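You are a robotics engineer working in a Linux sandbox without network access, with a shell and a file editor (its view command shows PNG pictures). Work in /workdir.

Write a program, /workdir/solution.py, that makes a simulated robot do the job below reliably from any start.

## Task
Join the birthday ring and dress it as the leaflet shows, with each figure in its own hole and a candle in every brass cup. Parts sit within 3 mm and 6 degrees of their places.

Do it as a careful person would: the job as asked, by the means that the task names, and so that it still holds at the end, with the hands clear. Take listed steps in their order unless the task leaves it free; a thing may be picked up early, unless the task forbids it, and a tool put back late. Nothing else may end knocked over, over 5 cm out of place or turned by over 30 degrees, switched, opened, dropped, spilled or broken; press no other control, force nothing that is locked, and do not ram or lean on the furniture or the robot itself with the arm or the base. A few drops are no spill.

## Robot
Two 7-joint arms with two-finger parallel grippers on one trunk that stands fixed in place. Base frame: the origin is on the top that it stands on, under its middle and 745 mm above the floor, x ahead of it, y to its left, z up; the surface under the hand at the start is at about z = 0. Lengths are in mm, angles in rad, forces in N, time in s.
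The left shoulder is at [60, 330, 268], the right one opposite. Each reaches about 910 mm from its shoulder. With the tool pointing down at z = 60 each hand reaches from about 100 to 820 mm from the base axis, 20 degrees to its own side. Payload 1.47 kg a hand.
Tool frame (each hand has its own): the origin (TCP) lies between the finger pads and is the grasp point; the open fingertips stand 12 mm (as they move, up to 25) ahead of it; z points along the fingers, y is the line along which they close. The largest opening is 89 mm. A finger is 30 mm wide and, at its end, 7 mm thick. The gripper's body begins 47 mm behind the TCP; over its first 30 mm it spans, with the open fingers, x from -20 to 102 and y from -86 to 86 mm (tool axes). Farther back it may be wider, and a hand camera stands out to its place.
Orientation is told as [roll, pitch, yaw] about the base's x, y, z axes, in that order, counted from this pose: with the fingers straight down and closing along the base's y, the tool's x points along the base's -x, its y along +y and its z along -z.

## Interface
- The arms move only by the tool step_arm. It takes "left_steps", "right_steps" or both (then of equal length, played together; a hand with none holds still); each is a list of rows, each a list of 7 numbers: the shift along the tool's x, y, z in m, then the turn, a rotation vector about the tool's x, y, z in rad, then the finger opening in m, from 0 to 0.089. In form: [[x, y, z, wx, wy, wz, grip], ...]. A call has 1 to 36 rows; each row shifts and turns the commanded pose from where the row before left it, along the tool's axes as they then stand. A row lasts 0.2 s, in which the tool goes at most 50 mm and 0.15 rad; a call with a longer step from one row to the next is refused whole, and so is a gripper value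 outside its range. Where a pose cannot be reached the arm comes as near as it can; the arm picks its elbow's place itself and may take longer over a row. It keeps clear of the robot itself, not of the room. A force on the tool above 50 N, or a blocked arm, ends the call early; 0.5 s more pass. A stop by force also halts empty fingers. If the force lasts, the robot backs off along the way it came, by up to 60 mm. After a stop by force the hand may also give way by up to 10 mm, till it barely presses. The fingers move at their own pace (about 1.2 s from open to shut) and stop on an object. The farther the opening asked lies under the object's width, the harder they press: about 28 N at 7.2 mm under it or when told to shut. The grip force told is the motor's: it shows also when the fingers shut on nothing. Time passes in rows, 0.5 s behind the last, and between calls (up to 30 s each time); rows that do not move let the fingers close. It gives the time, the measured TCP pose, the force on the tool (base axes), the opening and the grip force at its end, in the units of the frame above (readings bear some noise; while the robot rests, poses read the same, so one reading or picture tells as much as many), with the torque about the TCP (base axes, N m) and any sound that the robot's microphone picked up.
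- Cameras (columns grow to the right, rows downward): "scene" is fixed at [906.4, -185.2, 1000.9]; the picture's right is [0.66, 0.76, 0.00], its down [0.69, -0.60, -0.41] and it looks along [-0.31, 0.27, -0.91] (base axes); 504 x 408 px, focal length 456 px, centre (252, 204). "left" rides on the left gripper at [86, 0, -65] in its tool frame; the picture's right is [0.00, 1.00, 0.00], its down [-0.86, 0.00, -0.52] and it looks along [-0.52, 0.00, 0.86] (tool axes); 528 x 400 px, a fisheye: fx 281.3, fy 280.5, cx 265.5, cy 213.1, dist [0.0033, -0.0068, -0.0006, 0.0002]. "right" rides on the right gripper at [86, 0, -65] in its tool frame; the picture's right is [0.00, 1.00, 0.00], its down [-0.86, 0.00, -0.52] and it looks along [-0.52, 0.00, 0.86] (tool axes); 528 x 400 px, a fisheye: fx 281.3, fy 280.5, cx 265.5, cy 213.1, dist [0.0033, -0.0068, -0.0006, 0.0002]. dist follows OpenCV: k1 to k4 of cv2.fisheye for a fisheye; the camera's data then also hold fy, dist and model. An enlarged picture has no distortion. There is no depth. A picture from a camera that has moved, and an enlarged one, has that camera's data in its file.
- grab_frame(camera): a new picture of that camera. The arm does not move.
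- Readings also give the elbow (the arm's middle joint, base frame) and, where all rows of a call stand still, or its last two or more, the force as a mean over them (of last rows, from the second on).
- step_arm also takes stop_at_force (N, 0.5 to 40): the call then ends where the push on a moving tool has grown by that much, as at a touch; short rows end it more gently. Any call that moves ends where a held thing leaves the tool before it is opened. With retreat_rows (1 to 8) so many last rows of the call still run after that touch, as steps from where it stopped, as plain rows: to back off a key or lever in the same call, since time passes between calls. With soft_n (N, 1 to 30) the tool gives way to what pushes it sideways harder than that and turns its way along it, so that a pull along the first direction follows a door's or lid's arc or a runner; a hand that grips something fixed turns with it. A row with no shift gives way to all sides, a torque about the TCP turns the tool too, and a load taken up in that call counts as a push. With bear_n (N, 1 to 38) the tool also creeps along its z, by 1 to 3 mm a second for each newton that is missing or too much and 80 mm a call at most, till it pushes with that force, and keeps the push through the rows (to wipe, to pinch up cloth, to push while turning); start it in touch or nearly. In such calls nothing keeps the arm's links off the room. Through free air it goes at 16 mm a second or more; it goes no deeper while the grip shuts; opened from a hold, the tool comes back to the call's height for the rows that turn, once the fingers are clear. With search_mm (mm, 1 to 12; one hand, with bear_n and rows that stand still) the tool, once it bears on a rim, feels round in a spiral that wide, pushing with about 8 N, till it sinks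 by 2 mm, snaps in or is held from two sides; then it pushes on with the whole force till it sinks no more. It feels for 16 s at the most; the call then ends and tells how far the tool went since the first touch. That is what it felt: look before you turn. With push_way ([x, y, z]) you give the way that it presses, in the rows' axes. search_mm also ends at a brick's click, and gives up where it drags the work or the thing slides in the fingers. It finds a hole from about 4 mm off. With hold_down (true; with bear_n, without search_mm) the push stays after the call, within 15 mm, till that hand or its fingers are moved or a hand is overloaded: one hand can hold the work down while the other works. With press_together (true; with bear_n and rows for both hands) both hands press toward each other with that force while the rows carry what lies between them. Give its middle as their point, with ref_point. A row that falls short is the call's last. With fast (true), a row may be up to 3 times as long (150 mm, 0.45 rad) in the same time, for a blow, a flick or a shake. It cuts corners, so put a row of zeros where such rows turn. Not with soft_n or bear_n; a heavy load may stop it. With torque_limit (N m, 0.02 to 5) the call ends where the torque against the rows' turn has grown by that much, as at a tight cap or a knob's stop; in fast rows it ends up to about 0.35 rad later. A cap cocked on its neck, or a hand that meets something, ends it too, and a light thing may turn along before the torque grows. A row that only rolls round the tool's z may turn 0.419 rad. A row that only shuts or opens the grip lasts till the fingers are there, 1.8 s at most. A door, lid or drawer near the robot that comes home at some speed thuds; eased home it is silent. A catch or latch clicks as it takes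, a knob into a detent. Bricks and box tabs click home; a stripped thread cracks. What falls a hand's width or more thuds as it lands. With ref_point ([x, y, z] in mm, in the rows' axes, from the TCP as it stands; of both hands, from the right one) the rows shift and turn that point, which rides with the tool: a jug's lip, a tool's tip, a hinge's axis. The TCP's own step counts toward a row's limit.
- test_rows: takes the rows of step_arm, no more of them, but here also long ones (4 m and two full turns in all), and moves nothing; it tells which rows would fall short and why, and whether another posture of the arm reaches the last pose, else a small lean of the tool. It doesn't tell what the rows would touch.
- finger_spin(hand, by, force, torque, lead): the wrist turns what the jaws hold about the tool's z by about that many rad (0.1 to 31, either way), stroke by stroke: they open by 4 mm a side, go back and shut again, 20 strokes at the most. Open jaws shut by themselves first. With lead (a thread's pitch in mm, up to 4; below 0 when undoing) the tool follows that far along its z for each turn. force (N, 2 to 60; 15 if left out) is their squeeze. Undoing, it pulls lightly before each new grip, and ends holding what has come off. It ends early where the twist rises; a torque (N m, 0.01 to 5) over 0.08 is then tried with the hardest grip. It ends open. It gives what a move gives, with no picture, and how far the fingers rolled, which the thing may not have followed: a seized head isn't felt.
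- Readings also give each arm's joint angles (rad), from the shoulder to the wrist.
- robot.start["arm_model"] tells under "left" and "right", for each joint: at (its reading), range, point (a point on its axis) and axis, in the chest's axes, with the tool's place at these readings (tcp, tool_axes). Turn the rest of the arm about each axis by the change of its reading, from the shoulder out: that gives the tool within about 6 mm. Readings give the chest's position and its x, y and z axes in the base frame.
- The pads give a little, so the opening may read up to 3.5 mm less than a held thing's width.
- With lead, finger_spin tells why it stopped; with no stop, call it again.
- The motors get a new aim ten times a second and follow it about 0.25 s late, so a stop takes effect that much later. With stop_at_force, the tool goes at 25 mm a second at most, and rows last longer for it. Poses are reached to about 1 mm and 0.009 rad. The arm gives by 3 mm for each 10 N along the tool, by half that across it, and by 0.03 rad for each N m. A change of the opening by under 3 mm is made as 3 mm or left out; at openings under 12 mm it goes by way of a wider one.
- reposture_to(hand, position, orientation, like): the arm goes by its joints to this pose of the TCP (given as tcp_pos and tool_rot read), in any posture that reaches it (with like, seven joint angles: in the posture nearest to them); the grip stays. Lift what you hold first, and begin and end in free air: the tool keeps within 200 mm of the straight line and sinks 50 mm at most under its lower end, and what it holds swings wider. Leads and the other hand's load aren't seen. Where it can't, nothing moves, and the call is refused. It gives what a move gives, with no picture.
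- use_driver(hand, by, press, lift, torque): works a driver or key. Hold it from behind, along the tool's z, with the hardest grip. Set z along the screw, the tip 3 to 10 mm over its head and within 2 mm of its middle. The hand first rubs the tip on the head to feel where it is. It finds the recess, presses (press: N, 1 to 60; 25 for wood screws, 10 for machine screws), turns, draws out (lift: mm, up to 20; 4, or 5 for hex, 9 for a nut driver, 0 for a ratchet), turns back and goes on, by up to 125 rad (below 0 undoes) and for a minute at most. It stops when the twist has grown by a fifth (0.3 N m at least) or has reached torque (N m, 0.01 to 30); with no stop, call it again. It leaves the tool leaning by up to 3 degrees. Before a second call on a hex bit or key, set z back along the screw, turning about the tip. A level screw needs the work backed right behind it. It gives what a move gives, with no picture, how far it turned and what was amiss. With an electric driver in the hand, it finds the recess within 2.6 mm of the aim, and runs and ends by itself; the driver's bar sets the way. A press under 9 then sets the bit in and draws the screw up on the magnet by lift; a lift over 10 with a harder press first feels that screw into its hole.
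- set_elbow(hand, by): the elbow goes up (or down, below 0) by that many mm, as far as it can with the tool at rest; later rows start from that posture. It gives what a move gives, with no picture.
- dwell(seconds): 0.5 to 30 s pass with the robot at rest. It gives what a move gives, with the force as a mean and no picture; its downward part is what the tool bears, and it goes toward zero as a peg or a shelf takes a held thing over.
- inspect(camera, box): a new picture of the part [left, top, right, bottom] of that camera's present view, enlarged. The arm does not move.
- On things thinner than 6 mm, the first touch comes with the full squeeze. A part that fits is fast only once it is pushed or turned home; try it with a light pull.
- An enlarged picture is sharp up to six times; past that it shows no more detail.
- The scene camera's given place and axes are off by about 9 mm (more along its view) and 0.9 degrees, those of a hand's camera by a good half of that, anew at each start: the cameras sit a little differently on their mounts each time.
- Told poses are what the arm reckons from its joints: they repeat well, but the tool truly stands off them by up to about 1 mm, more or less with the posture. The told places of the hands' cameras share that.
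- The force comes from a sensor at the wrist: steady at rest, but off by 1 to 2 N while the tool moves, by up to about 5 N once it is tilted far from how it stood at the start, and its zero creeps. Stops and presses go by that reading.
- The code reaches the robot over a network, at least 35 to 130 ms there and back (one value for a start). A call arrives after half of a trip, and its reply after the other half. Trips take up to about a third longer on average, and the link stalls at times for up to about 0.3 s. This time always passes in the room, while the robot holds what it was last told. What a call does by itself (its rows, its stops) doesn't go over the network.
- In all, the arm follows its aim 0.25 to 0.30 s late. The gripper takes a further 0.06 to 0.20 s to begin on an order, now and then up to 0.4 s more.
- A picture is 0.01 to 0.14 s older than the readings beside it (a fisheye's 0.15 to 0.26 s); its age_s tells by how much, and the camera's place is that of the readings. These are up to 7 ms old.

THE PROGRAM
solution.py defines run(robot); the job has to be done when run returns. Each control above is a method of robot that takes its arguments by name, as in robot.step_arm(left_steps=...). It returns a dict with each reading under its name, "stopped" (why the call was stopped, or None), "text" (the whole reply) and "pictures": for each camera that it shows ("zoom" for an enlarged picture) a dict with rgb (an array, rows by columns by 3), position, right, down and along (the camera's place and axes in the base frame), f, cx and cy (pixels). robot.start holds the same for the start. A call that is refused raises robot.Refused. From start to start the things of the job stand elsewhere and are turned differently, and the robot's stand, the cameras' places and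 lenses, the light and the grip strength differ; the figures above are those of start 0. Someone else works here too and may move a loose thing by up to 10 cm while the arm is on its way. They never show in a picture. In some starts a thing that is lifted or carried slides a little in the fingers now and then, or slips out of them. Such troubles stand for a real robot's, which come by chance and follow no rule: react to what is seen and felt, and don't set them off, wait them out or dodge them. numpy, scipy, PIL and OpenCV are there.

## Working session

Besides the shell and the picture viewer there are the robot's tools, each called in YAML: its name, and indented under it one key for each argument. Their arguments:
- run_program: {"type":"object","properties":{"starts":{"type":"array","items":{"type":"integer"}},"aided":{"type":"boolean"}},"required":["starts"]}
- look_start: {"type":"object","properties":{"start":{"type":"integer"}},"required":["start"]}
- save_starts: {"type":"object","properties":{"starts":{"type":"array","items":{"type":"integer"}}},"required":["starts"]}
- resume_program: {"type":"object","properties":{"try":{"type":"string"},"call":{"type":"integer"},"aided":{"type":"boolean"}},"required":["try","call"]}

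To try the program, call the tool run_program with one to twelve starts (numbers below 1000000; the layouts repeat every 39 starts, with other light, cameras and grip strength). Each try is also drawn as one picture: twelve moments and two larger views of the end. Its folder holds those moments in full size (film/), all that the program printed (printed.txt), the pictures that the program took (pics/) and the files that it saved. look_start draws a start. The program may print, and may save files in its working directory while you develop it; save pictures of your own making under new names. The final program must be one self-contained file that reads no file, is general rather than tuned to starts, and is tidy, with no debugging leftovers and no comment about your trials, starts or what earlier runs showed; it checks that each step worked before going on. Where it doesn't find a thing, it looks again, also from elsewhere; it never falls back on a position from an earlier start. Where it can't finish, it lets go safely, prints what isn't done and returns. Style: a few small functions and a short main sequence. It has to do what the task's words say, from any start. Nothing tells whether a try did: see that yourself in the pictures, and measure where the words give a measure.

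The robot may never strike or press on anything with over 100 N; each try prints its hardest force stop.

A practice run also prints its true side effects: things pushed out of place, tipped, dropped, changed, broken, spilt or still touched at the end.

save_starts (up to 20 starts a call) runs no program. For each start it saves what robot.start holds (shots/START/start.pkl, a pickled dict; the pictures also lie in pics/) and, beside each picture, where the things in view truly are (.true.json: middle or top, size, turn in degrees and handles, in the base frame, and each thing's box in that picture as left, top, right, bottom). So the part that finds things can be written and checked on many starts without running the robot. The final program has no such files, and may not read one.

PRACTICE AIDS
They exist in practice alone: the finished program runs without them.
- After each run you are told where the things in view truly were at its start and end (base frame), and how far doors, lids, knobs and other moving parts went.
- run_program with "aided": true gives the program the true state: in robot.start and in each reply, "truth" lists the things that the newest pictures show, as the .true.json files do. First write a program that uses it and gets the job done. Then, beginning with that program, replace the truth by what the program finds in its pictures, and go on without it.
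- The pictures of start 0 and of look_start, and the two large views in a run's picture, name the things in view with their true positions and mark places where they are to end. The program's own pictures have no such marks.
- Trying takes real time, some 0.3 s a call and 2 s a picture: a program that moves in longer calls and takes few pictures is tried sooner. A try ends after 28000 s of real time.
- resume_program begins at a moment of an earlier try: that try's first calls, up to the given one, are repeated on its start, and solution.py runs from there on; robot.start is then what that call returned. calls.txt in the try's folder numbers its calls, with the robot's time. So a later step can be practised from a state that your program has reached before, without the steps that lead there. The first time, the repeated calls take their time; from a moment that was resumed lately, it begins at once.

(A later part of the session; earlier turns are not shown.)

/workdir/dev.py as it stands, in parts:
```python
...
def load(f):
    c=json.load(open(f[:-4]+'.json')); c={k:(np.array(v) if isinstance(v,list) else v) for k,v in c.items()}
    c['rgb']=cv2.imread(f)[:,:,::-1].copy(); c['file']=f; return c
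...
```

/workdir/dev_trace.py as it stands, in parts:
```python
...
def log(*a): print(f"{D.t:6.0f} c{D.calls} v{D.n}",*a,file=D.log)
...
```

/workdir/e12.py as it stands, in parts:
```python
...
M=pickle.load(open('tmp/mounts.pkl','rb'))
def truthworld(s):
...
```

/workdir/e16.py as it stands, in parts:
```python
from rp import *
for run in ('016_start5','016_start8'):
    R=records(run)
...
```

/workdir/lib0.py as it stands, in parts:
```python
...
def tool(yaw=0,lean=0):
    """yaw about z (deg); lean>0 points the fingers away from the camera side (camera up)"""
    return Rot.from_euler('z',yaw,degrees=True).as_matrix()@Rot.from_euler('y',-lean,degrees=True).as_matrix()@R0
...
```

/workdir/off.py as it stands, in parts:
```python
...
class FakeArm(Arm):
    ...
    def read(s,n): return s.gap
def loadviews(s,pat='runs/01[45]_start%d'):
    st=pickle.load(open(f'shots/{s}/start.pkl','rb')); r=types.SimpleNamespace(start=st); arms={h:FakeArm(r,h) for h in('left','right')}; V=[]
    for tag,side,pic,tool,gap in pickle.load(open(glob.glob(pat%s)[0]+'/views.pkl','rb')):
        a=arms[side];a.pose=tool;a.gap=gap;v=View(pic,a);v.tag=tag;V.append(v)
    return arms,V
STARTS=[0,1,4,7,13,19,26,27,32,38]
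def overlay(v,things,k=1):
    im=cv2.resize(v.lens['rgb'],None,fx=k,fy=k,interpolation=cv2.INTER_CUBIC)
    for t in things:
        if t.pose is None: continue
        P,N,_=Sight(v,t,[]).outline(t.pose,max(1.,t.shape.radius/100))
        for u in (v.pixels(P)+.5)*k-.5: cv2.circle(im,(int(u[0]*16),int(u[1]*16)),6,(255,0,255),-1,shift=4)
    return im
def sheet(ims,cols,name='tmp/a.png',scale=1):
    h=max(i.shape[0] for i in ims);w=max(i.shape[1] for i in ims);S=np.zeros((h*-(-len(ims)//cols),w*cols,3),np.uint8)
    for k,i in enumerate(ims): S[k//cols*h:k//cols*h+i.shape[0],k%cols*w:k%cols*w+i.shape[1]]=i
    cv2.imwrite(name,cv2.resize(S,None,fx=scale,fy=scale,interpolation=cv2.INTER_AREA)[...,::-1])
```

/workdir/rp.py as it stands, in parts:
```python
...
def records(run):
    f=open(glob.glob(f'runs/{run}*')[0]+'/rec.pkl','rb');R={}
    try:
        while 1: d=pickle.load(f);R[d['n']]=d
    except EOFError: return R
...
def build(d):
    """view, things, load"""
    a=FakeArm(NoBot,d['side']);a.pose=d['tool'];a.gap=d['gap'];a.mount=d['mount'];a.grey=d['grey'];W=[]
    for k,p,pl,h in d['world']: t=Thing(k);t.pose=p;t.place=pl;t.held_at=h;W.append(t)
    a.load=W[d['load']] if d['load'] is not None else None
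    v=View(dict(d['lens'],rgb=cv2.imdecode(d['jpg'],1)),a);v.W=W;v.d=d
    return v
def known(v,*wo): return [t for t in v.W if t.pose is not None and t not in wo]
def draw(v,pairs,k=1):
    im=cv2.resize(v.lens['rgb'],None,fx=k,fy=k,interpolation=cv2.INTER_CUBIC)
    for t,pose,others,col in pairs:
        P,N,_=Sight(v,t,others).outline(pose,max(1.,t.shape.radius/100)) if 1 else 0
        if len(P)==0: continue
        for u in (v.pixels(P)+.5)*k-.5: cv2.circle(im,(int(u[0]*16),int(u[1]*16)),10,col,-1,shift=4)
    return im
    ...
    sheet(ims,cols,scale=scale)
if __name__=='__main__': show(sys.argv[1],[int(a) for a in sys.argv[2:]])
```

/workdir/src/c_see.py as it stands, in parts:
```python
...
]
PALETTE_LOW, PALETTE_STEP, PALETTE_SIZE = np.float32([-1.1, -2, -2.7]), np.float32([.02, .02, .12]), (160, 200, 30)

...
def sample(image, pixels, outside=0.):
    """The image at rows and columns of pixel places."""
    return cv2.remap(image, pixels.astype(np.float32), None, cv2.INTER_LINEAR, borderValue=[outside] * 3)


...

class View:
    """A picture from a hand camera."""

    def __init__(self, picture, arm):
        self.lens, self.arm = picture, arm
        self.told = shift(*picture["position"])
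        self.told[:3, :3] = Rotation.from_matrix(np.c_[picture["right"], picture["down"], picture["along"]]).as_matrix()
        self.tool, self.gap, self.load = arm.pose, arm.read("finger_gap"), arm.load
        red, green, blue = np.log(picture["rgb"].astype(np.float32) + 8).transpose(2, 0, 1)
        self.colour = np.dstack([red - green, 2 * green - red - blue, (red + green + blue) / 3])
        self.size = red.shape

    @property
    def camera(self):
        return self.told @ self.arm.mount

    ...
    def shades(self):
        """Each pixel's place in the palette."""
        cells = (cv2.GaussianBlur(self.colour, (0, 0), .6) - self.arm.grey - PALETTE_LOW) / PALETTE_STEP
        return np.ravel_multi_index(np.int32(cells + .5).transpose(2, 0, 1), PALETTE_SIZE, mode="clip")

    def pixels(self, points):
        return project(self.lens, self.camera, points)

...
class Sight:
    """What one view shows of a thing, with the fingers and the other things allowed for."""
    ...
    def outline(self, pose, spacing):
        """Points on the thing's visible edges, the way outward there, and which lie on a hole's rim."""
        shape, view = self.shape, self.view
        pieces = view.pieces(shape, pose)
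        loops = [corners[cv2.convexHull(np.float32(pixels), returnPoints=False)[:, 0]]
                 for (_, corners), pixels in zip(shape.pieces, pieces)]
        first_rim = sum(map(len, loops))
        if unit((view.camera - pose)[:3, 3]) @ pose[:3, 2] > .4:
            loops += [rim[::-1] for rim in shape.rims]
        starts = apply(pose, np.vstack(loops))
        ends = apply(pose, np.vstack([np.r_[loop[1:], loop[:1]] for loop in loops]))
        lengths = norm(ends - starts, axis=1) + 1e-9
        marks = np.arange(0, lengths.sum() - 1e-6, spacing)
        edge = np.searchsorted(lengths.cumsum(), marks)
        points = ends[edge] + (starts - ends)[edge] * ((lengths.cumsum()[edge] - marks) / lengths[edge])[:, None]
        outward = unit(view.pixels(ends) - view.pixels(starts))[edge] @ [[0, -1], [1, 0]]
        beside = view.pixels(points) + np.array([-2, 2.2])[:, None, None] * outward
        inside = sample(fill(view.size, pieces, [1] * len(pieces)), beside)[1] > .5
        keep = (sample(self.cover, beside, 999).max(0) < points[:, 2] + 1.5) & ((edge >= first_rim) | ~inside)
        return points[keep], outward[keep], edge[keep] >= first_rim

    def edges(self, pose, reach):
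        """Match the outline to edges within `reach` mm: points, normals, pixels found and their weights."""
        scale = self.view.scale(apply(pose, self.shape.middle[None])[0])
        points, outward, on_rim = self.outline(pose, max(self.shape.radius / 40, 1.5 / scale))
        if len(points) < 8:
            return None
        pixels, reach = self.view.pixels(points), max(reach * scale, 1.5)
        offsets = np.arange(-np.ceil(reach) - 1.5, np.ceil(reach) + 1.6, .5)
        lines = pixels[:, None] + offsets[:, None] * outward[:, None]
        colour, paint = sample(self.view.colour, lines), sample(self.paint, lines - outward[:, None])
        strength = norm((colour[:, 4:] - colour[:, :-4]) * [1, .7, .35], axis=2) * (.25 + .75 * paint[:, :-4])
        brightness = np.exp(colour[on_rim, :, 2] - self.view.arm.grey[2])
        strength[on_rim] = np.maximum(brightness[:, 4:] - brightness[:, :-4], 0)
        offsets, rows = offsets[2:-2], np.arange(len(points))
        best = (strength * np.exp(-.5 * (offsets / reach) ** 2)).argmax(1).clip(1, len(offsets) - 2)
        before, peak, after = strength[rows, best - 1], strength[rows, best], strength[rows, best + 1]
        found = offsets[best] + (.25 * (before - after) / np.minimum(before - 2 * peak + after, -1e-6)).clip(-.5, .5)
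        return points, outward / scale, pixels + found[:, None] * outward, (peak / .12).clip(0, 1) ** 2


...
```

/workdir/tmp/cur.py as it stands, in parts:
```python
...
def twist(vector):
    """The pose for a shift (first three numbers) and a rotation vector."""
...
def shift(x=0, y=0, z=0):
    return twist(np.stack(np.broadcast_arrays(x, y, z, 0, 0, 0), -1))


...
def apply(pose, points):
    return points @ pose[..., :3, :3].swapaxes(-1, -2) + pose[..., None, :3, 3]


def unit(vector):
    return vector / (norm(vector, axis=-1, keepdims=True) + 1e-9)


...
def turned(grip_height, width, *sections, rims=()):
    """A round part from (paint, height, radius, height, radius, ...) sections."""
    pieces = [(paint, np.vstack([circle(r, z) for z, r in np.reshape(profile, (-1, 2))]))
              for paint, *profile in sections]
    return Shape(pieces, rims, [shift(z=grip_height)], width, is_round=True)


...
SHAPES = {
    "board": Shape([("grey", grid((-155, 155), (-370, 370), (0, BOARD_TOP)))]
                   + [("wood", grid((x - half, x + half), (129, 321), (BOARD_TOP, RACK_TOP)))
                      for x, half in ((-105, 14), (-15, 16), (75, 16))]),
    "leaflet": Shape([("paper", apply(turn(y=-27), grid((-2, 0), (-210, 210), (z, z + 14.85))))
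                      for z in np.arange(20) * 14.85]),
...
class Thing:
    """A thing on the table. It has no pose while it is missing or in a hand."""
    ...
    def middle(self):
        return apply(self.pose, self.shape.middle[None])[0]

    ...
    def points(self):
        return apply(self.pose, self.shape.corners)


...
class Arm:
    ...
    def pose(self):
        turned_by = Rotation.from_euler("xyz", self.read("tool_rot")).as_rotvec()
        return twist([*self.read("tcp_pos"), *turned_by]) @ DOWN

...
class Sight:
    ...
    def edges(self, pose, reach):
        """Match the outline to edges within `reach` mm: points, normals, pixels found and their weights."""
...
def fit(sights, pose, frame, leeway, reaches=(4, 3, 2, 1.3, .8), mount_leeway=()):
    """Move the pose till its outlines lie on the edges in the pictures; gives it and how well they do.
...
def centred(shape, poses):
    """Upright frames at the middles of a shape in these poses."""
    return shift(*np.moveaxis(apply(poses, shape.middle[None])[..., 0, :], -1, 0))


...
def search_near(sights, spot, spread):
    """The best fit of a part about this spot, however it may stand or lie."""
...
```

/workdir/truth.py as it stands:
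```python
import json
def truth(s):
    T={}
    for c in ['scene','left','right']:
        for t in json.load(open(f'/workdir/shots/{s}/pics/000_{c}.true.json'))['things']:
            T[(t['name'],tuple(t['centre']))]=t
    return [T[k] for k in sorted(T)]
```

View /workdir/tmp/a.png

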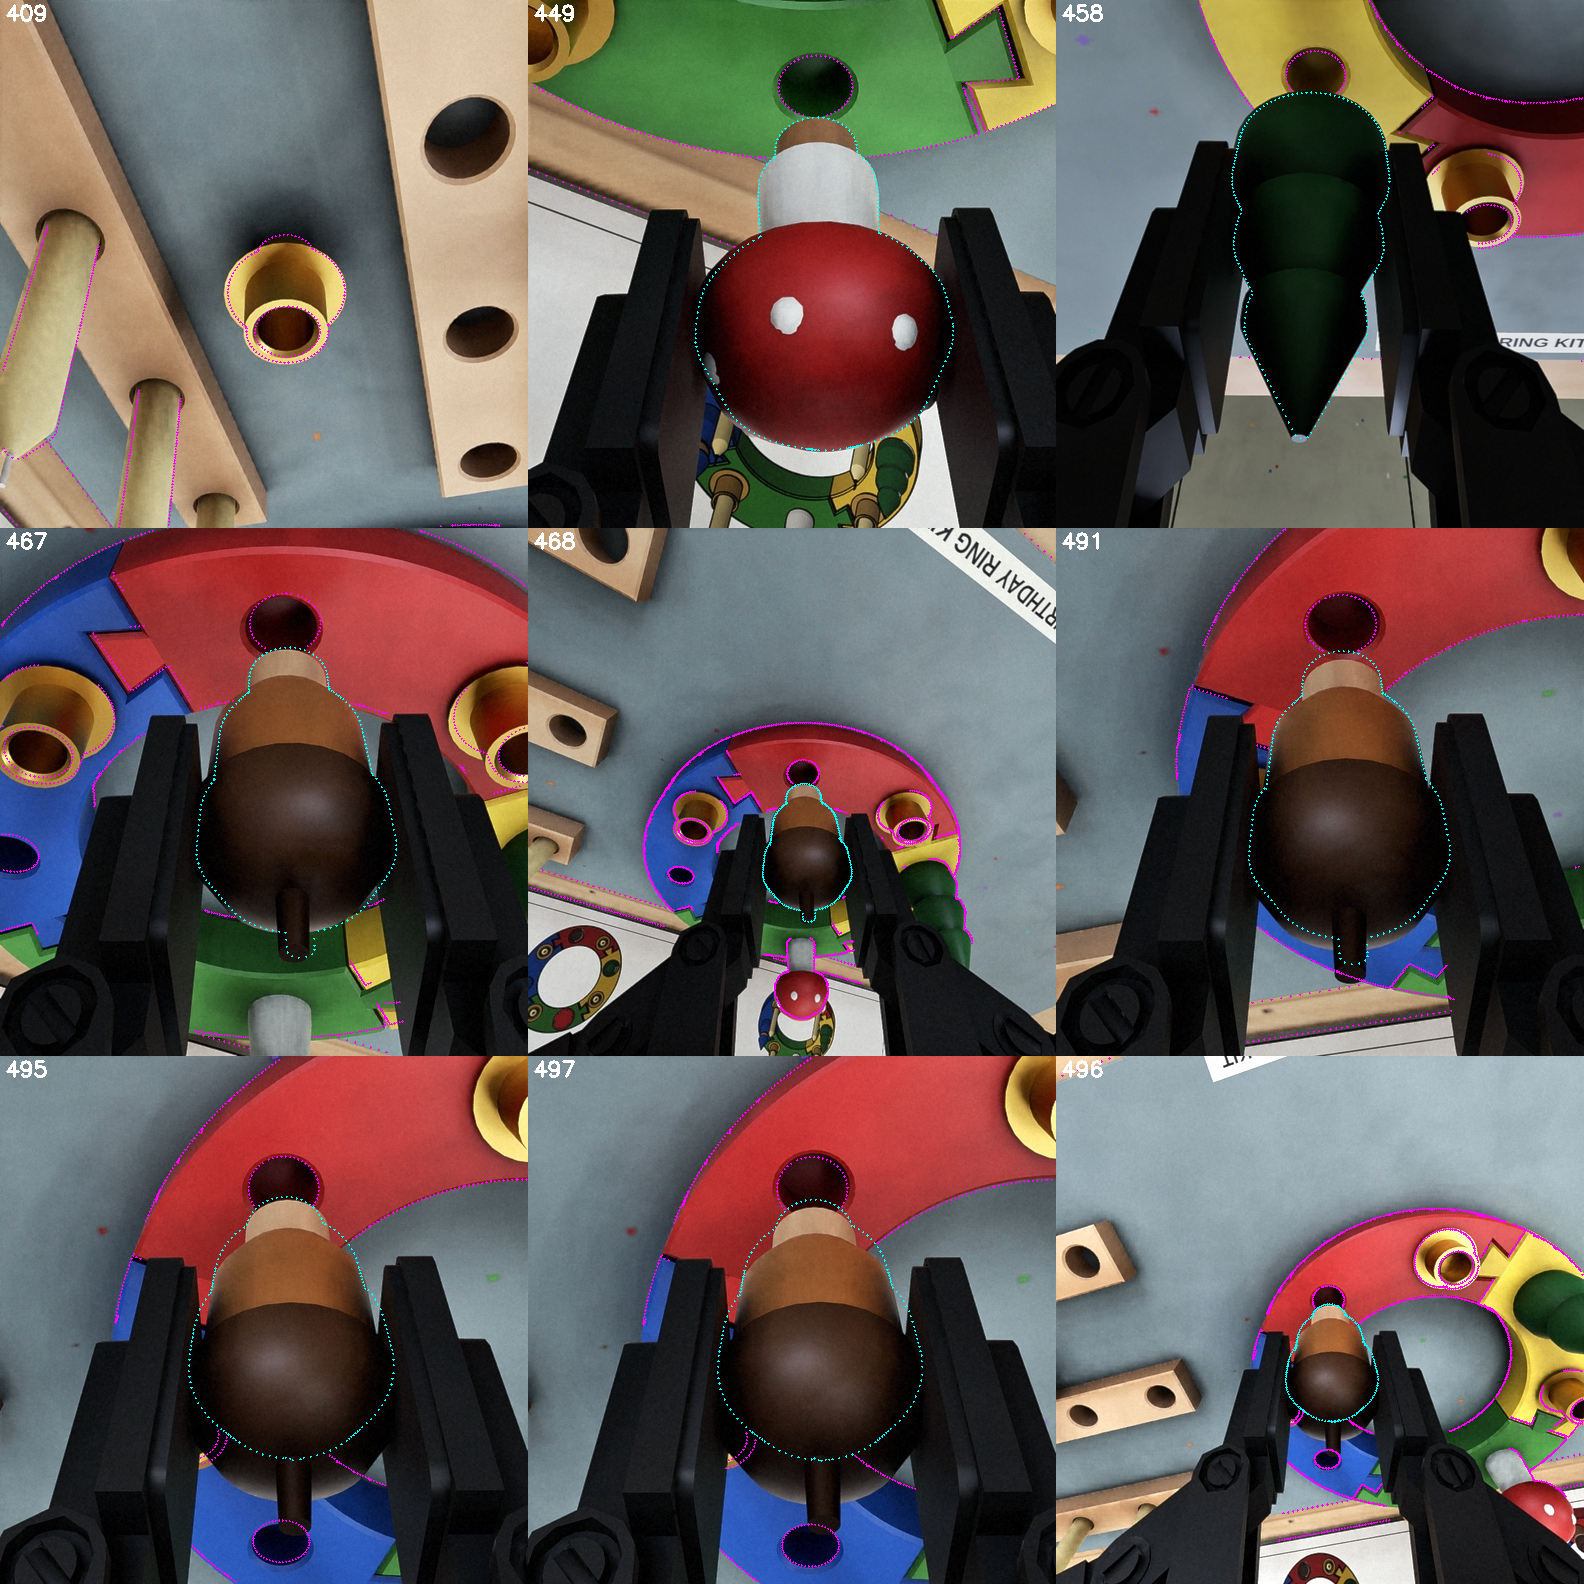

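```bash
cd /workdir && export OMP_NUM_THREADS=1; python3 - <<'E'
p='src/c_see.py';s=open(p).read()
s=s.replace('''class View:''','''def log_colour(rgb, haze):
    red, green, blue = np.log(cv2.GaussianBlur(np.float32(rgb), (0, 0), .7) + haze).transpose(2, 0, 1)
    return np.dstack([red - green, 2 * green - red - blue, (red + green + blue) / 3])


class View:''')
s=s.replace('''        red, green, blue = np.log(picture["rgb"].astype(np.float32) + 8).transpose(2, 0, 1)
        self.colour = np.dstack([red - green, 2 * green - red - blue, (red + green + blue) / 3])
        self.size = red.shape
''','''        self.colour, self.tone = log_colour(picture["rgb"], 8), log_colour(picture["rgb"], HAZE)
        self.size = self.colour.shape[:2]
''')
s=s.replace("(cv2.GaussianBlur(self.colour, (0, 0), .6) - self.arm.grey","(self.colour - self.arm.grey")
a=s.index("        colour, paint = sample(self.view.colour, lines)");b=s.index("        offsets, rows =")
s=s[:a]+'''        tone, paint = sample(self.view.tone, lines), sample(self.paint, lines - outward[:, None])
        rise = (tone[:, 4:] - tone[:, :-4]) * [1, .7, BW]
        strength = norm(rise, axis=2) * np.where(painted[:, None], PW + (1 - PW) * paint[:, :-4], 1)
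        strength[on_rim] = np.maximum(rise[on_rim, :, 2], 0)
'''+s[b:]
s=s.replace("points, outward, on_rim = self.outline(","points, outward, on_rim, painted = self.outline(")
s=s.replace("(peak / .12)","(peak / FULL)")
s=s.replace("        return points[keep], outward[keep], edge[keep] >= first_rim\n","""        painted = np.repeat([paint in shape.paints for paint, _ in shape.pieces] + [False] * len(shape.rims), [*map(len, loops)] + [0] * (len(shape.pieces) + len(shape.rims) - len(loops)))
        return points[keep], outward[keep], edge[keep] >= first_rim, painted[edge[keep]]
""")
s=s.replace("PALETTE_LOW, PALETTE_STEP","HAZE,BW,PW,FULL=60,.5,.4,.05\nPALETTE_LOW, PALETTE_STEP",1)
open(p,'w').write(s)
for f in ('off.py','rp.py'):
    s=open(f).read();s=s.replace("P,N,_=Sight","P,N,*_=Sight");open(f,'w').write(s)
E
cat > e17.py <<'E'
from e12 import *
ims=[]
for s,k in ((19,'acorn'),(38,'gnome'),(26,'gnome'),(7,'fir'),(0,'toadstool'),(26,'candle')):
    arms,V=loadviews(s);W=truthworld(s)
    for h,a in arms.items(): a.mount,a.grey=M[s,h]
    for tag in sorted({v.tag for v in V if v.tag.startswith('close')}):
        P=np.array(tag.split()[1:],float);C=[v for v in V if v.tag==tag]
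        c=[t for t in W[2:] if t.kind==k and norm((t.middle-P)[:2])<15]
        if not c: continue
        t=c[0];S=[Sight(v,t,[o for o in W if o is not t and o.ok]) for v in C]
        t.pose,q=search_near(S,np.array(t.centre),5);print(k,q)
        v=min(C,key=lambda v:abs(unit(v.camera[:3,3]-t.middle)@t.pose[:3,2]))
        u=(v.pixels(t.middle)*2.2).astype(int); ims.append(overlay(v,[t],2.2)[max(u[1]-260,0):u[1]+260,max(u[0]-260,0):u[0]+260]);break
sheet(ims,3)
E
python3 e17.py
```

```text
acorn 0.7300798922985511
gnome 0.8331487920100126
gnome 0.8675502837106461
fir 0.8572342016045029
toadstool 0.7657382687750454
candle 0.7003343725250663
```

View /workdir/tmp/a.png

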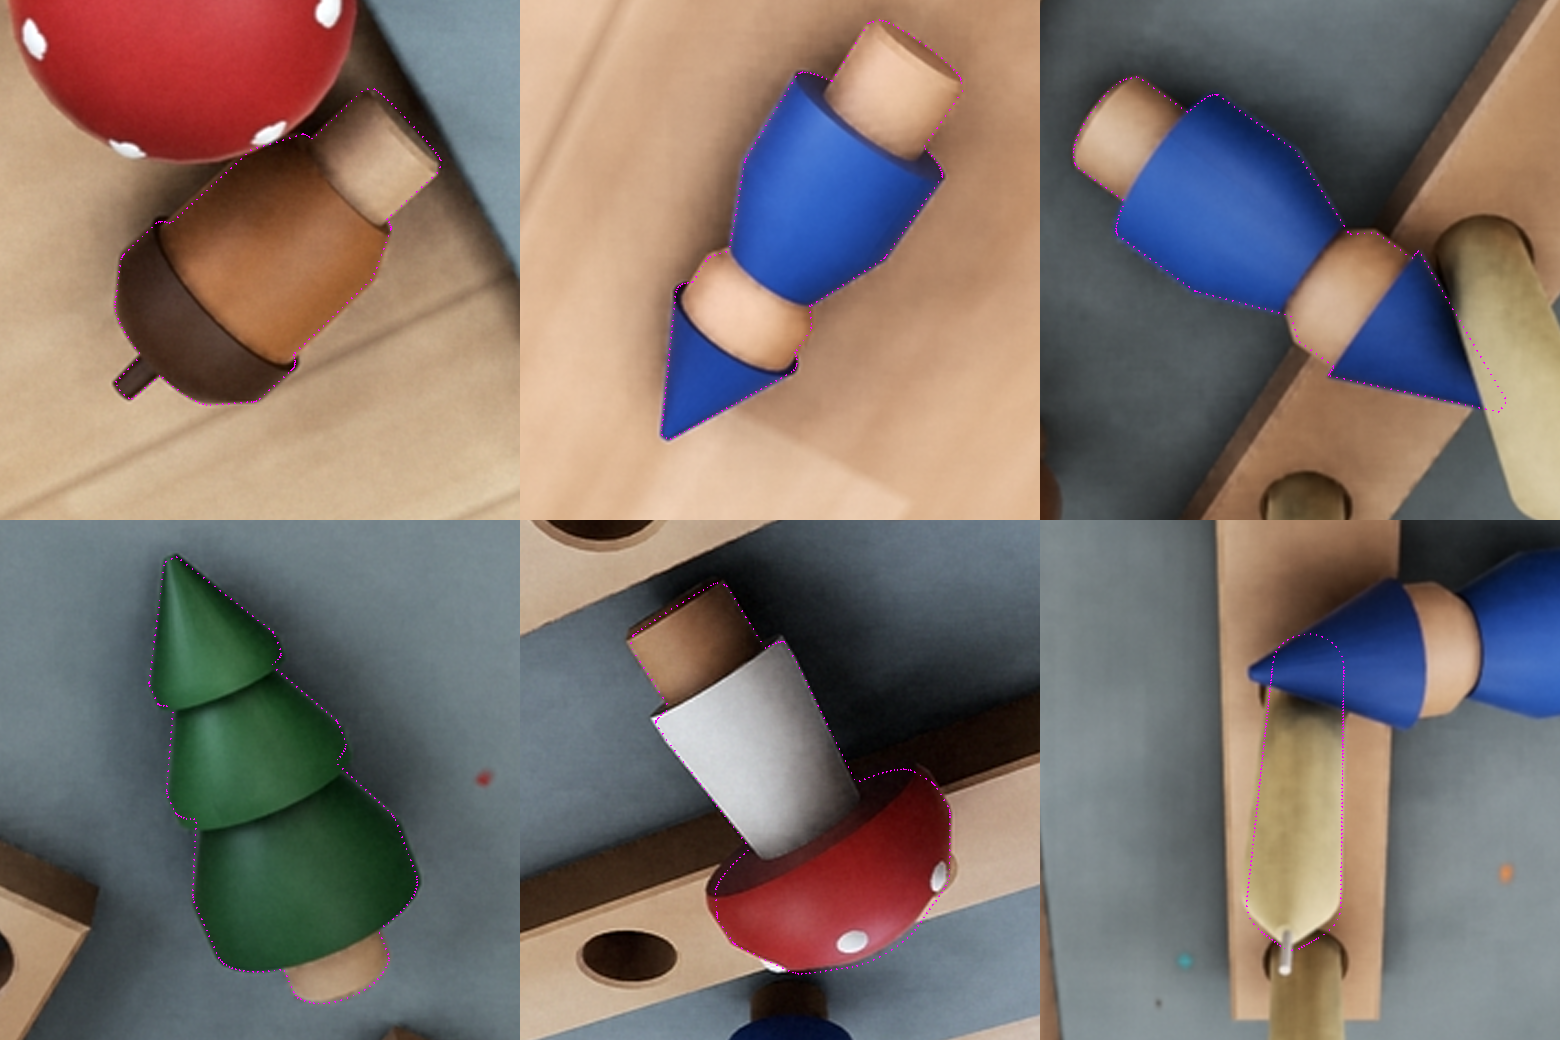

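```bash
cd /workdir && export OMP_NUM_THREADS=1; python3 -c "
from truth import truth
print({(t['name'],tuple(t['size'])) for s in range(40) for t in truth(s) if t['tilt']==0 and 'quarter' not in t['name']})"
cat > ds.py <<'E'
"""datasets: groups (kind, views, others, pose, truth)"""
from rp import *
import e12
def tkey(k): return {'cup':'candle cup','candle':'birthday candle'}.get(k,k)
def nearest_truth(d,k,p):
    c=[x for x in d['truth'] if tkey(k) in x['name']]
    return min(c,key=lambda x:norm(p-x['centre'])) if c else None
def old_groups():
    for s in STARTS:
        arms,V=loadviews(s);W=e12.truthworld(s)
        for h,a in arms.items(): a.mount,a.grey=e12.M[s,h]
        for tag in sorted({v.tag for v in V if v.tag.startswith('close')}):
            P=np.array(tag.split()[1:],float);C=[v for v in V if v.tag==tag]
            for t in W[2:]:
                if t.kind=='leaflet' or norm((t.middle-P)[:2])>75 or not t.shape.is_round: continue
                O=[o for o in W if o is not t and o.ok]
                p=t.pose if t.ok else search_near([Sight(v,t,O) for v in C],np.array(t.centre),5)[0]
                if p is not None: yield t.kind,C,O,p,dict(centre=t.centre,tilt=t.tilt),f'old{s}'
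def new_groups(run,kinds,limit=10):
    R=records(run);cnt={}
    ns=[n for n,d in R.items() if 'locate' in d['why']]
    for i in range(0,len(ns)-2,3):
        if ns[i+2]!=ns[i]+2: continue
        d=R[ns[i]]
        for j,(k,p,pl,h) in enumerate(d['world']):
            if p is None or k not in kinds or pl: continue
            mid=apply(p,SHAPES[k].middle[None])[0];x=nearest_truth(d,k,mid)
            if norm(mid-d['target'])>(60 if k=='candle' else 5) or x is None or norm(mid-x['centre'])>6 or cnt.get(k,0)>=limit: continue
            cnt[k]=cnt.get(k,0)+1;V=[build(R[n]) for n in ns[i:i+3]]
            if x['tilt']==0: p=shift(*x['centre'][:2],x['foot_top_z'][0])
            yield k,V,known(V[0],V[0].W[j]),p,x,f'{run}/{ns[i]}'
def hand_groups(run,kinds,limit=10):
    R=records(run);cnt={};last=-9
    for n,d in R.items():
        if 'see_load' in d['why']:
            first=n-last>2;last=n;k=d['world'][d['load']][0]
            if not first or k not in kinds or cnt.get(k,0)>=limit: continue
            cnt[k]=cnt.get(k,0)+1;v=build(d);p=v.tool@v.load.held_at
            yield k,[v],None,p,nearest_truth(d,k,apply(p,SHAPES[k].middle[None])[0]),f'{run}/{n}'
def sights_of(k,V,O,shape=None):
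    t=Thing(k,shape)
    if O is None: V[0].load.shape=t.shape;t=V[0].load
    return [Sight(v,t,O or []) for v in V]
E
cat > e18.py <<'E'
from ds import *
P=("wood",0,7,1,8,12,8)
PROF={"toadstool":[P,("stem",12,11,15,11,38,9),("red",38,18.5,42,18.5,48,17,54,12,57,6,58,1)],
"fir":[P,("green",12,16.5,22,16.5,36,10),("green",36,13.7,39,13.7,52,7),("green",52,9.7,55,9.7,70,1)],
"gnome":[P,("blue",12,12.6,26,12.6,39,7.5),("wood",39,7,42.5,9.7,49,9.7),("blue",49,11.2,72,1)],
"acorn":[P,("brown",12,9.5,19,13,37,13.5),("brown",37,15,44,15,49.5,11,51.5,2),("brown",51,2.2,59,1.8)],
"cup":[("brass",*P[1:]),("brass",12,12.5,14.5,14.5),("brass",14.5,9.7,28.5,9.7)],
"candle":[("wax",0,6,68,6,75,1.7)]}
def bundle(k,G):
    prof=PROF[k];th=np.concatenate([p[1:] for p in prof]).astype(float).reshape(-1,2);th0=th.copy();ix=np.cumsum([0]+[len(p)//2 for p in prof])
    segs=[(i,i+1) for a,b in zip(ix,ix[1:]) for i in range(a,b-1)];poses=[g[3] for g in G]
    for it in range(7):
        sh=turned(20,20,*[(p[0],*th[a:b].ravel()) for p,a,b in zip(prof,ix,ix[1:])]);H=np.zeros((th.size,)*2);gr=np.zeros(th.size);sup=[];err=[]
        for j,(_,V,O,_,x,name) in enumerate(G):
            S=sights_of(k,V,O,sh);lee=np.array([3,3,3,.1,.1,.1]) if x['tilt']>0 and O is not None else np.array([3,3,3,1e-3,1e-3,1e-3]) if O is not None else np.array([1,1,1,.01,.01,.01])
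            poses[j],s=fit(S,poses[j],centred(sh,poses[j]),lee,(3,2,1.3,.8) if it==0 else (1.3,.8));p=poses[j];sup.append(s)
            err.append(apply(p,sh.middle[None])[0]-x['centre'])
            if s<.45: continue
            A=[];b=[];w=[]
            for sg in S:
                m=sg.edges(p,.8)
                if m is None: continue
                X,N,F,W=m;L=apply(inv(p),X);zr=np.c_[L[:,2],np.hypot(L[:,0],L[:,1])];a,e=th[[s[0] for s in segs]],th[[s[1] for s in segs]]
                t=(((zr[:,None]-a)*(e-a)).sum(2)/((e-a)**2).sum(1)).clip(0,1);bi=norm(a+t[...,None]*(e-a)-zr[:,None],axis=2).argmin(1);t=t[np.arange(len(X)),bi]
                f=lambda Y:((sg.view.pixels(Y)-F)*N).sum(1);r0=f(X);rad=unit(L*[1,1,0])@p[:3,:3].T
                dz,dr=(f(X+.01*p[:3,2])-r0)*100,(f(X+.01*rad)-r0)*100;J=np.zeros((len(X),len(th),2));ii=np.arange(len(X))
                for end,wt in((0,1-t),(1,t)): J[ii,np.array(segs)[bi,end]]+=wt[:,None]*np.c_[dz,dr]
                c=centred(sh,p);Jp=np.array([(f(apply(c@twist(e*1e-4)@inv(c),X))-r0)*1e4 for e in np.eye(6)]).T
                A.append(np.c_[J.reshape(len(X),-1),Jp]);b.append(r0);w.append(W/(1+(r0/.35)**2)*(.4 if O is None else 1))
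            if not A: continue
            A,b,w=np.vstack(A),np.concatenate(b),np.concatenate(w);M=(A.T*w)@A;v=(A.T*w)@b;n=th.size;Dm=inv(M[n:,n:]+np.diag(lee**-2.))
            H+=M[:n,:n]-M[:n,n:]@Dm@M[n:,:n];gr+=v[:n]-M[:n,n:]@Dm@v[n:]
        pr=np.full(th.shape,3.);pr[0,0]=pr[-1,0]=1e5
        if k!='candle': pr[2,0]=pr[3,0]=1e5
        pr=pr.ravel();th=th-np.linalg.solve(H+np.diag(pr),gr+pr*(th-th0).ravel()).reshape(-1,2)
    print(k,len(G),'support',np.round(np.median(sup),2),'err',np.round(np.median(err,0),2))
    for p,a,b in zip(prof,ix,ix[1:]): print('   ',p[0],np.round(th[a:b],2).tolist())
if __name__=='__main__':
    G=list(old_groups())
    for r in ('016_start5','016_start8'): G+=list(new_groups(r,PROF))+list(hand_groups(r,PROF,5))
    for k in PROF: bundle(k,[g for g in G if g[0]==k])
E
time python3 e18.py
```

```text
{('turned acorn figure', (30.0, 30.0, 59.0)), ('turned gnome figure', (25.0, 25.0, 72.0)), ('brass candle cup', (29.0, 29.0, 28.0)), ('turned toadstool figure', (37.0, 37.0, 58.0)), ('birthday candle', (12.0, 12.0, 79.0)), ('birthday ring kit board', (740.0, 310.0, 23.0)), ('birthday ring leaflet', (420.0, 193.0, 265.0)), ('turned fir figure', (33.0, 33.0, 70.0))}
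toadstool 6 support 0.82 err [-0.47 -0.42  0.71]
    wood [[0.0, 6.96], [0.4, 8.31], [12.0, 8.02]]
    stem [[12.0, 11.31], [15.01, 11.07], [37.97, 8.7]]
    red [[38.09, 18.6], [43.46, 19.06], [48.51, 16.89], [53.56, 12.91], [56.61, 5.85], [58.0, 1.0]]
fir 21 support 0.87 err [ 0.82  0.09 -0.25]
    wood [[0.0, 6.82], [1.14, 8.18], [12.0, 8.16]]
    green [[12.0, 16.69], [20.81, 16.83], [35.45, 8.98]]
    green [[34.55, 13.82], [38.02, 13.78], [51.71, 6.47]]
    green [[51.24, 9.8], [53.81, 9.82], [70.0, 0.96]]
gnome 6 support 0.9 err [0.94 0.14 0.12]
    wood [[-0.0, 6.82], [1.23, 8.16], [12.0, 8.28]]
    blue [[12.0, 12.73], [25.77, 12.74], [38.94, 7.37]]
    wood [[38.66, 7.47], [42.28, 10.14], [49.0, 10.09]]
    blue [[49.06, 11.25], [72.0, 0.82]]
acorn 18 support 0.86 err [ 0.33 -0.53 -0.44]
    wood [[-0.0, 7.04], [1.14, 8.17], [12.0, 8.29]]
    brown [[12.0, 9.96], [18.06, 13.42], [36.97, 14.24]]
    brown [[36.33, 15.38], [43.08, 15.33], [48.99, 10.96], [51.55, 2.01]]
    brown [[51.0, 2.25], [59.0, 1.95]]
cup 33 support 0.85 err [-0.11 -0.04  0.1 ]
    brass [[0.0, 6.81], [0.63, 7.83], [12.0, 8.12]]
    brass [[12.0, 12.74], [14.32, 15.09]]
    brass [[14.51, 9.47], [28.5, 9.87]]
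candle 8 support 0.94 err [ 0.73  0.56 -0.08]
    wax [[-0.0, 6.43], [67.43, 6.52], [75.0, 2.33]]
real	0m50.246s
user	0m47.145s
sys	0m3.095s
```

```bash
cd /workdir && ls && cat build.sh && cat src/a_model.py
```

```text
body.py
build.sh
dev.py
dev_collect.py
dev_trace.py
ds.py
e1.py
e10.py
e11.py
e12.py
e13.py
e14.py
e15.py
e16.py
e17.py
e18.py
e2.py
e3.py
e4.py
e5.py
e6.py
e7.py
e8.py
e9.py
lg.sh
lib0.py
off.py
pics
rp.py
runs
shots
solution.py
src
start0
tmp
tools_sheet.py
truth.py
vis0.py
#!/bin/bash
cd /workdir; cat src/[a-z]_*.py $1 > solution.py
"""Join the birthday ring and dress it as its leaflet shows.

The hand cameras fit models of the parts to their pictures; a height map made
from those fits keeps the hands clear. Lengths are in mm, poses are 4 x 4
matrices in the base frame, and most helpers also take stacks of poses.
"""
from collections import namedtuple
from functools import cached_property, lru_cache
from itertools import product

import cv2
import numpy as np
from numpy.linalg import inv, norm
from scipy.spatial import ConvexHull
from scipy.spatial.transform import Rotation

rng = np.random.default_rng(0)


class Setback(Exception):
    """A step did not go as it should have."""


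# ---------------------------------------------------------------- geometry

def twist(vector):
    """The pose for a shift (first three numbers) and a rotation vector."""
    vector = np.asarray(vector, float)
    pose = np.zeros(vector.shape[:-1] + (4, 4))
    turns = Rotation.from_rotvec(vector[..., 3:].reshape(-1, 3)).as_matrix()
    pose[..., :3, :3] = turns.reshape(vector.shape[:-1] + (3, 3))
    pose[..., :3, 3] = vector[..., :3]
    pose[..., 3, 3] = 1
    return pose


def untwist(pose):
    turns = Rotation.from_matrix(pose[..., :3, :3].reshape(-1, 3, 3)).as_rotvec()
    return np.concatenate([pose[..., :3, 3], turns.reshape(pose.shape[:-2] + (3,))], -1)


def shift(x=0, y=0, z=0):
    return twist(np.stack(np.broadcast_arrays(x, y, z, 0, 0, 0), -1))


def turn(x=0, y=0, z=0):
    """A turn about one axis, in degrees."""
    return twist(np.radians(np.stack(np.broadcast_arrays(0, 0, 0, x, y, z), -1)))


def apply(pose, points):
    return points @ pose[..., :3, :3].swapaxes(-1, -2) + pose[..., None, :3, 3]


def unit(vector):
    return vector / (norm(vector, axis=-1, keepdims=True) + 1e-9)


def swing(old, new):
    """The twist that turns one direction into another by the shortest way."""
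    axis = np.cross(old, new)
    angle = np.arctan2(norm(axis, axis=-1), (old * new).sum(-1))
    return np.concatenate([0 * axis, unit(axis) * angle[..., None]], -1)


def tilt(pose):
    """Degrees between the pose's z axis and the vertical."""
    return np.degrees(np.arccos(np.clip(pose[..., 2, 2], -1, 1)))


def heading(pose):
    """Degrees by which the pose is turned about z."""
    return np.degrees(np.arctan2(-pose[..., 0, 1], pose[..., 1, 1]))


def grid(*axes):
    return np.array(list(product(*axes)), float)


def circle(radius, z, count=32):
    angle = np.arange(count) * 2 * np.pi / count
    return np.c_[radius * np.cos(angle), radius * np.sin(angle), np.full(count, z)]


# ------------------------------------------------------------------ the kit

class Shape:
    """A body made of convex pieces, each a paint and its corner points.

    rims are the edges of its holes. It is gripped across `width`, at one of
    the frames `holds`, whose y axis is the line along which the fingers close.
    """

    def __init__(self, pieces, rims=(), holds=(), width=0, is_round=False):
        self.pieces, self.rims = pieces, rims
        self.holds, self.width, self.is_round = holds, width, is_round
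        self.corners = np.vstack([corners for _, corners in pieces])
        self.breaks = np.cumsum([len(corners) for _, corners in pieces])[:-1]
        self.middle = (self.corners.min(0) + self.corners.max(0)) / 2
        self.radius = norm(self.corners - self.middle, axis=1).max()
        painted = [piece for piece in pieces if piece[0] not in ("wood", "stem")]
        self.paints = {paint for paint, _ in painted}
        self.cloud = scatter([corners for _, corners in painted], 160)

    @cached_property
    def rests(self):
        """The poses in which it stays put on a level surface, the upright one first."""
        tipped = turn(y=np.arange(-1, 170 if self.is_round else 2)) @ shift(*-self.middle)
        heights = -apply(tipped, self.corners)[..., 2].min(1)
        return [shift(z=heights[i]) @ tipped[i] for i in range(1, len(tipped) - 1)
                if heights[i] == heights[max(i - 12, 0):i + 13].min()]


def scatter(pieces, count):
    """Points spread evenly over convex pieces, just under their surface."""
    hulls = [ConvexHull(corners) for corners in pieces]
    faces = np.vstack([hull.points[hull.simplices] - .7 * hull.equations[:, None, :3] for hull in hulls])
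    areas = norm(np.cross(faces[:, 1] - faces[:, 0], faces[:, 2] - faces[:, 0]), axis=1)
    chosen = np.searchsorted(areas.cumsum(), (np.arange(count) + .5) * areas.sum() / count)
    return np.einsum("nk,nkd->nd", rng.dirichlet([1] * 3, count), faces[chosen])


def turned(grip_height, width, *sections, rims=()):
    """A round part from (paint, height, radius, height, radius, ...) sections."""
    pieces = [(paint, np.vstack([circle(r, z) for z, r in np.reshape(profile, (-1, 2))]))
              for paint, *profile in sections]
    return Shape(pieces, rims, [shift(z=grip_height)], width, is_round=True)


def quarter(paint):
    """A ring quarter; its origin is under the middle of its arc, x points outward."""
    def spot(radius, angle, along=0):
        return apply(turn(z=angle), np.array([[radius, along, 0.]]))[0, :2] - [RING_RADIUS, 0]

    def prism(outline, chamfer=1.2):
        return np.array([[*corner, z] for corner in outline for z in (chamfer, 20 - chamfer)])

    angles = np.linspace(-33, 45, 14)
    pieces = [np.vstack([prism([spot(r, t) for r in (58, 100) for t in (a, (a + b) / 2, b)]),
                         prism([spot(r, t) for r in (59.2, 98.8) for t in (a, min(b, 44))], 0)])
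              for a, b in zip(angles, angles[1:])]
    inner, outer = spot(69.1, -45, 12.3), spot(88.9, -45, 12.3)
    pieces += [prism([spot(73, 45), spot(85, 45), spot(88.4, 45, 12), spot(69.6, 45, 12)]),
               prism([spot(58, -45), spot(72.8, -45), inner, spot(58, -33)]),
               prism([spot(85.2, -45), outer] + [spot(100, t) for t in (-45, -41, -37, -33)]),
               prism([spot(58, -33), inner, outer, spot(100, -33)])]
    rims = [apply(around(angle), circle(8.25, 18.8, 24)) for angle in (-22.5, 22.5)]
    holds = [around(angle) @ shift(-1, 0, 12) @ turn(z=side) for angle in (0, -12, 12) for side in (-90, 90)]
    return Shape([(paint, corners) for corners in pieces], rims, holds, 44)


def around(angle):
    """From a quarter's origin, so many degrees on round the ring."""
    return shift(-RING_RADIUS) @ turn(z=angle) @ shift(RING_RADIUS)


RING_RADIUS, SITE = 79, 110
BOARD_TOP, RACK_TOP, TALLEST = 9, 23, 85
PEG = (0, 7, 1, 8, 12, 8)
SHAPES = {
    "board": Shape([("grey", grid((-155, 155), (-370, 370), (0, BOARD_TOP)))]
                   + [("wood", grid((x - half, x + half), (129, 321), (BOARD_TOP, RACK_TOP)))
                      for x, half in ((-105, 14), (-15, 16), (75, 16))]),
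    "leaflet": Shape([("paper", apply(turn(y=-27), grid((-2, 0), (-210, 210), (z, z + 14.85))))
                      for z in np.arange(20) * 14.85]),
    **{paint: quarter(paint) for paint in ("green", "yellow", "red", "blue")},
    "toadstool": turned(43, 37, ("wood", *PEG), ("stem", 12, 10.8, 15, 10.8, 38, 8.8),
                        ("red", 38, 17, 41, 18.6, 45, 18.6, 53, 14, 57, 7, 58, 1)),
    "fir": turned(37.5, 27.4, ("wood", *PEG), ("green", 12, 16.5, 22, 16.5, 36, 10),
                  ("green", 36, 13.7, 39, 13.7, 52, 7), ("green", 52, 9.7, 55, 9.7, 70, 1)),
    "gnome": turned(22, 25, ("wood", *PEG), ("blue", 12, 12.6, 26, 12.6, 39, 7.5),
                    ("wood", 39, 7, 42.5, 9.7, 49, 9.7), ("blue", 49, 11.2, 72, 1)),
    "acorn": turned(40, 30, ("wood", *PEG), ("brown", 12, 9.5, 19, 13, 37, 13.5),
                    ("brown", 37, 15, 44, 15, 49.5, 11, 51.5, 2), ("brown", 51, 2.2, 59, 1.8)),
    "cup": turned(22, 19.5, ("brass", *PEG), ("brass", 12, 12.5, 14.5, 14.5), ("brass", 14.5, 9.7, 28.5, 9.7),
                  rims=[circle(7.7, 28.5, 24)]),
    "candle": turned(52, 12, ("wax", 0, 6, 68, 6, 75, 1.7)),
}
QUARTERS = ("green", "yellow", "red", "blue")
FIGURES = ("toadstool", "fir", "acorn", "gnome")

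# The leaflet's steps in their order: what goes where, counted from which quarter.
Place = namedtuple("Place", "kind quarter offset")
PLACES = ([Place(kind, quarter, around(90)) for quarter, kind in zip(QUARTERS, QUARTERS[1:])]
          + [Place("cup", quarter, around(-22.5) @ shift(z=8)) for quarter in QUARTERS]
          + [Place(kind, quarter, around(22.5) @ shift(z=8)) for quarter, kind in zip(QUARTERS, FIGURES)]
          + [Place("candle", quarter, around(-22.5) @ shift(z=22)) for quarter in QUARTERS])


class Thing:
    """A thing on the table. It has no pose while it is missing or in a hand."""

    def __init__(self, kind, shape=None):
        self.kind, self.shape = kind, shape or SHAPES[kind]
        self.pose = self.place = self.held_at = None
        self.stands_free = False

    @property
    def middle(self):
        return apply(self.pose, self.shape.middle[None])[0]

    @property
    def points(self):
        return apply(self.pose, self.shape.corners)
```

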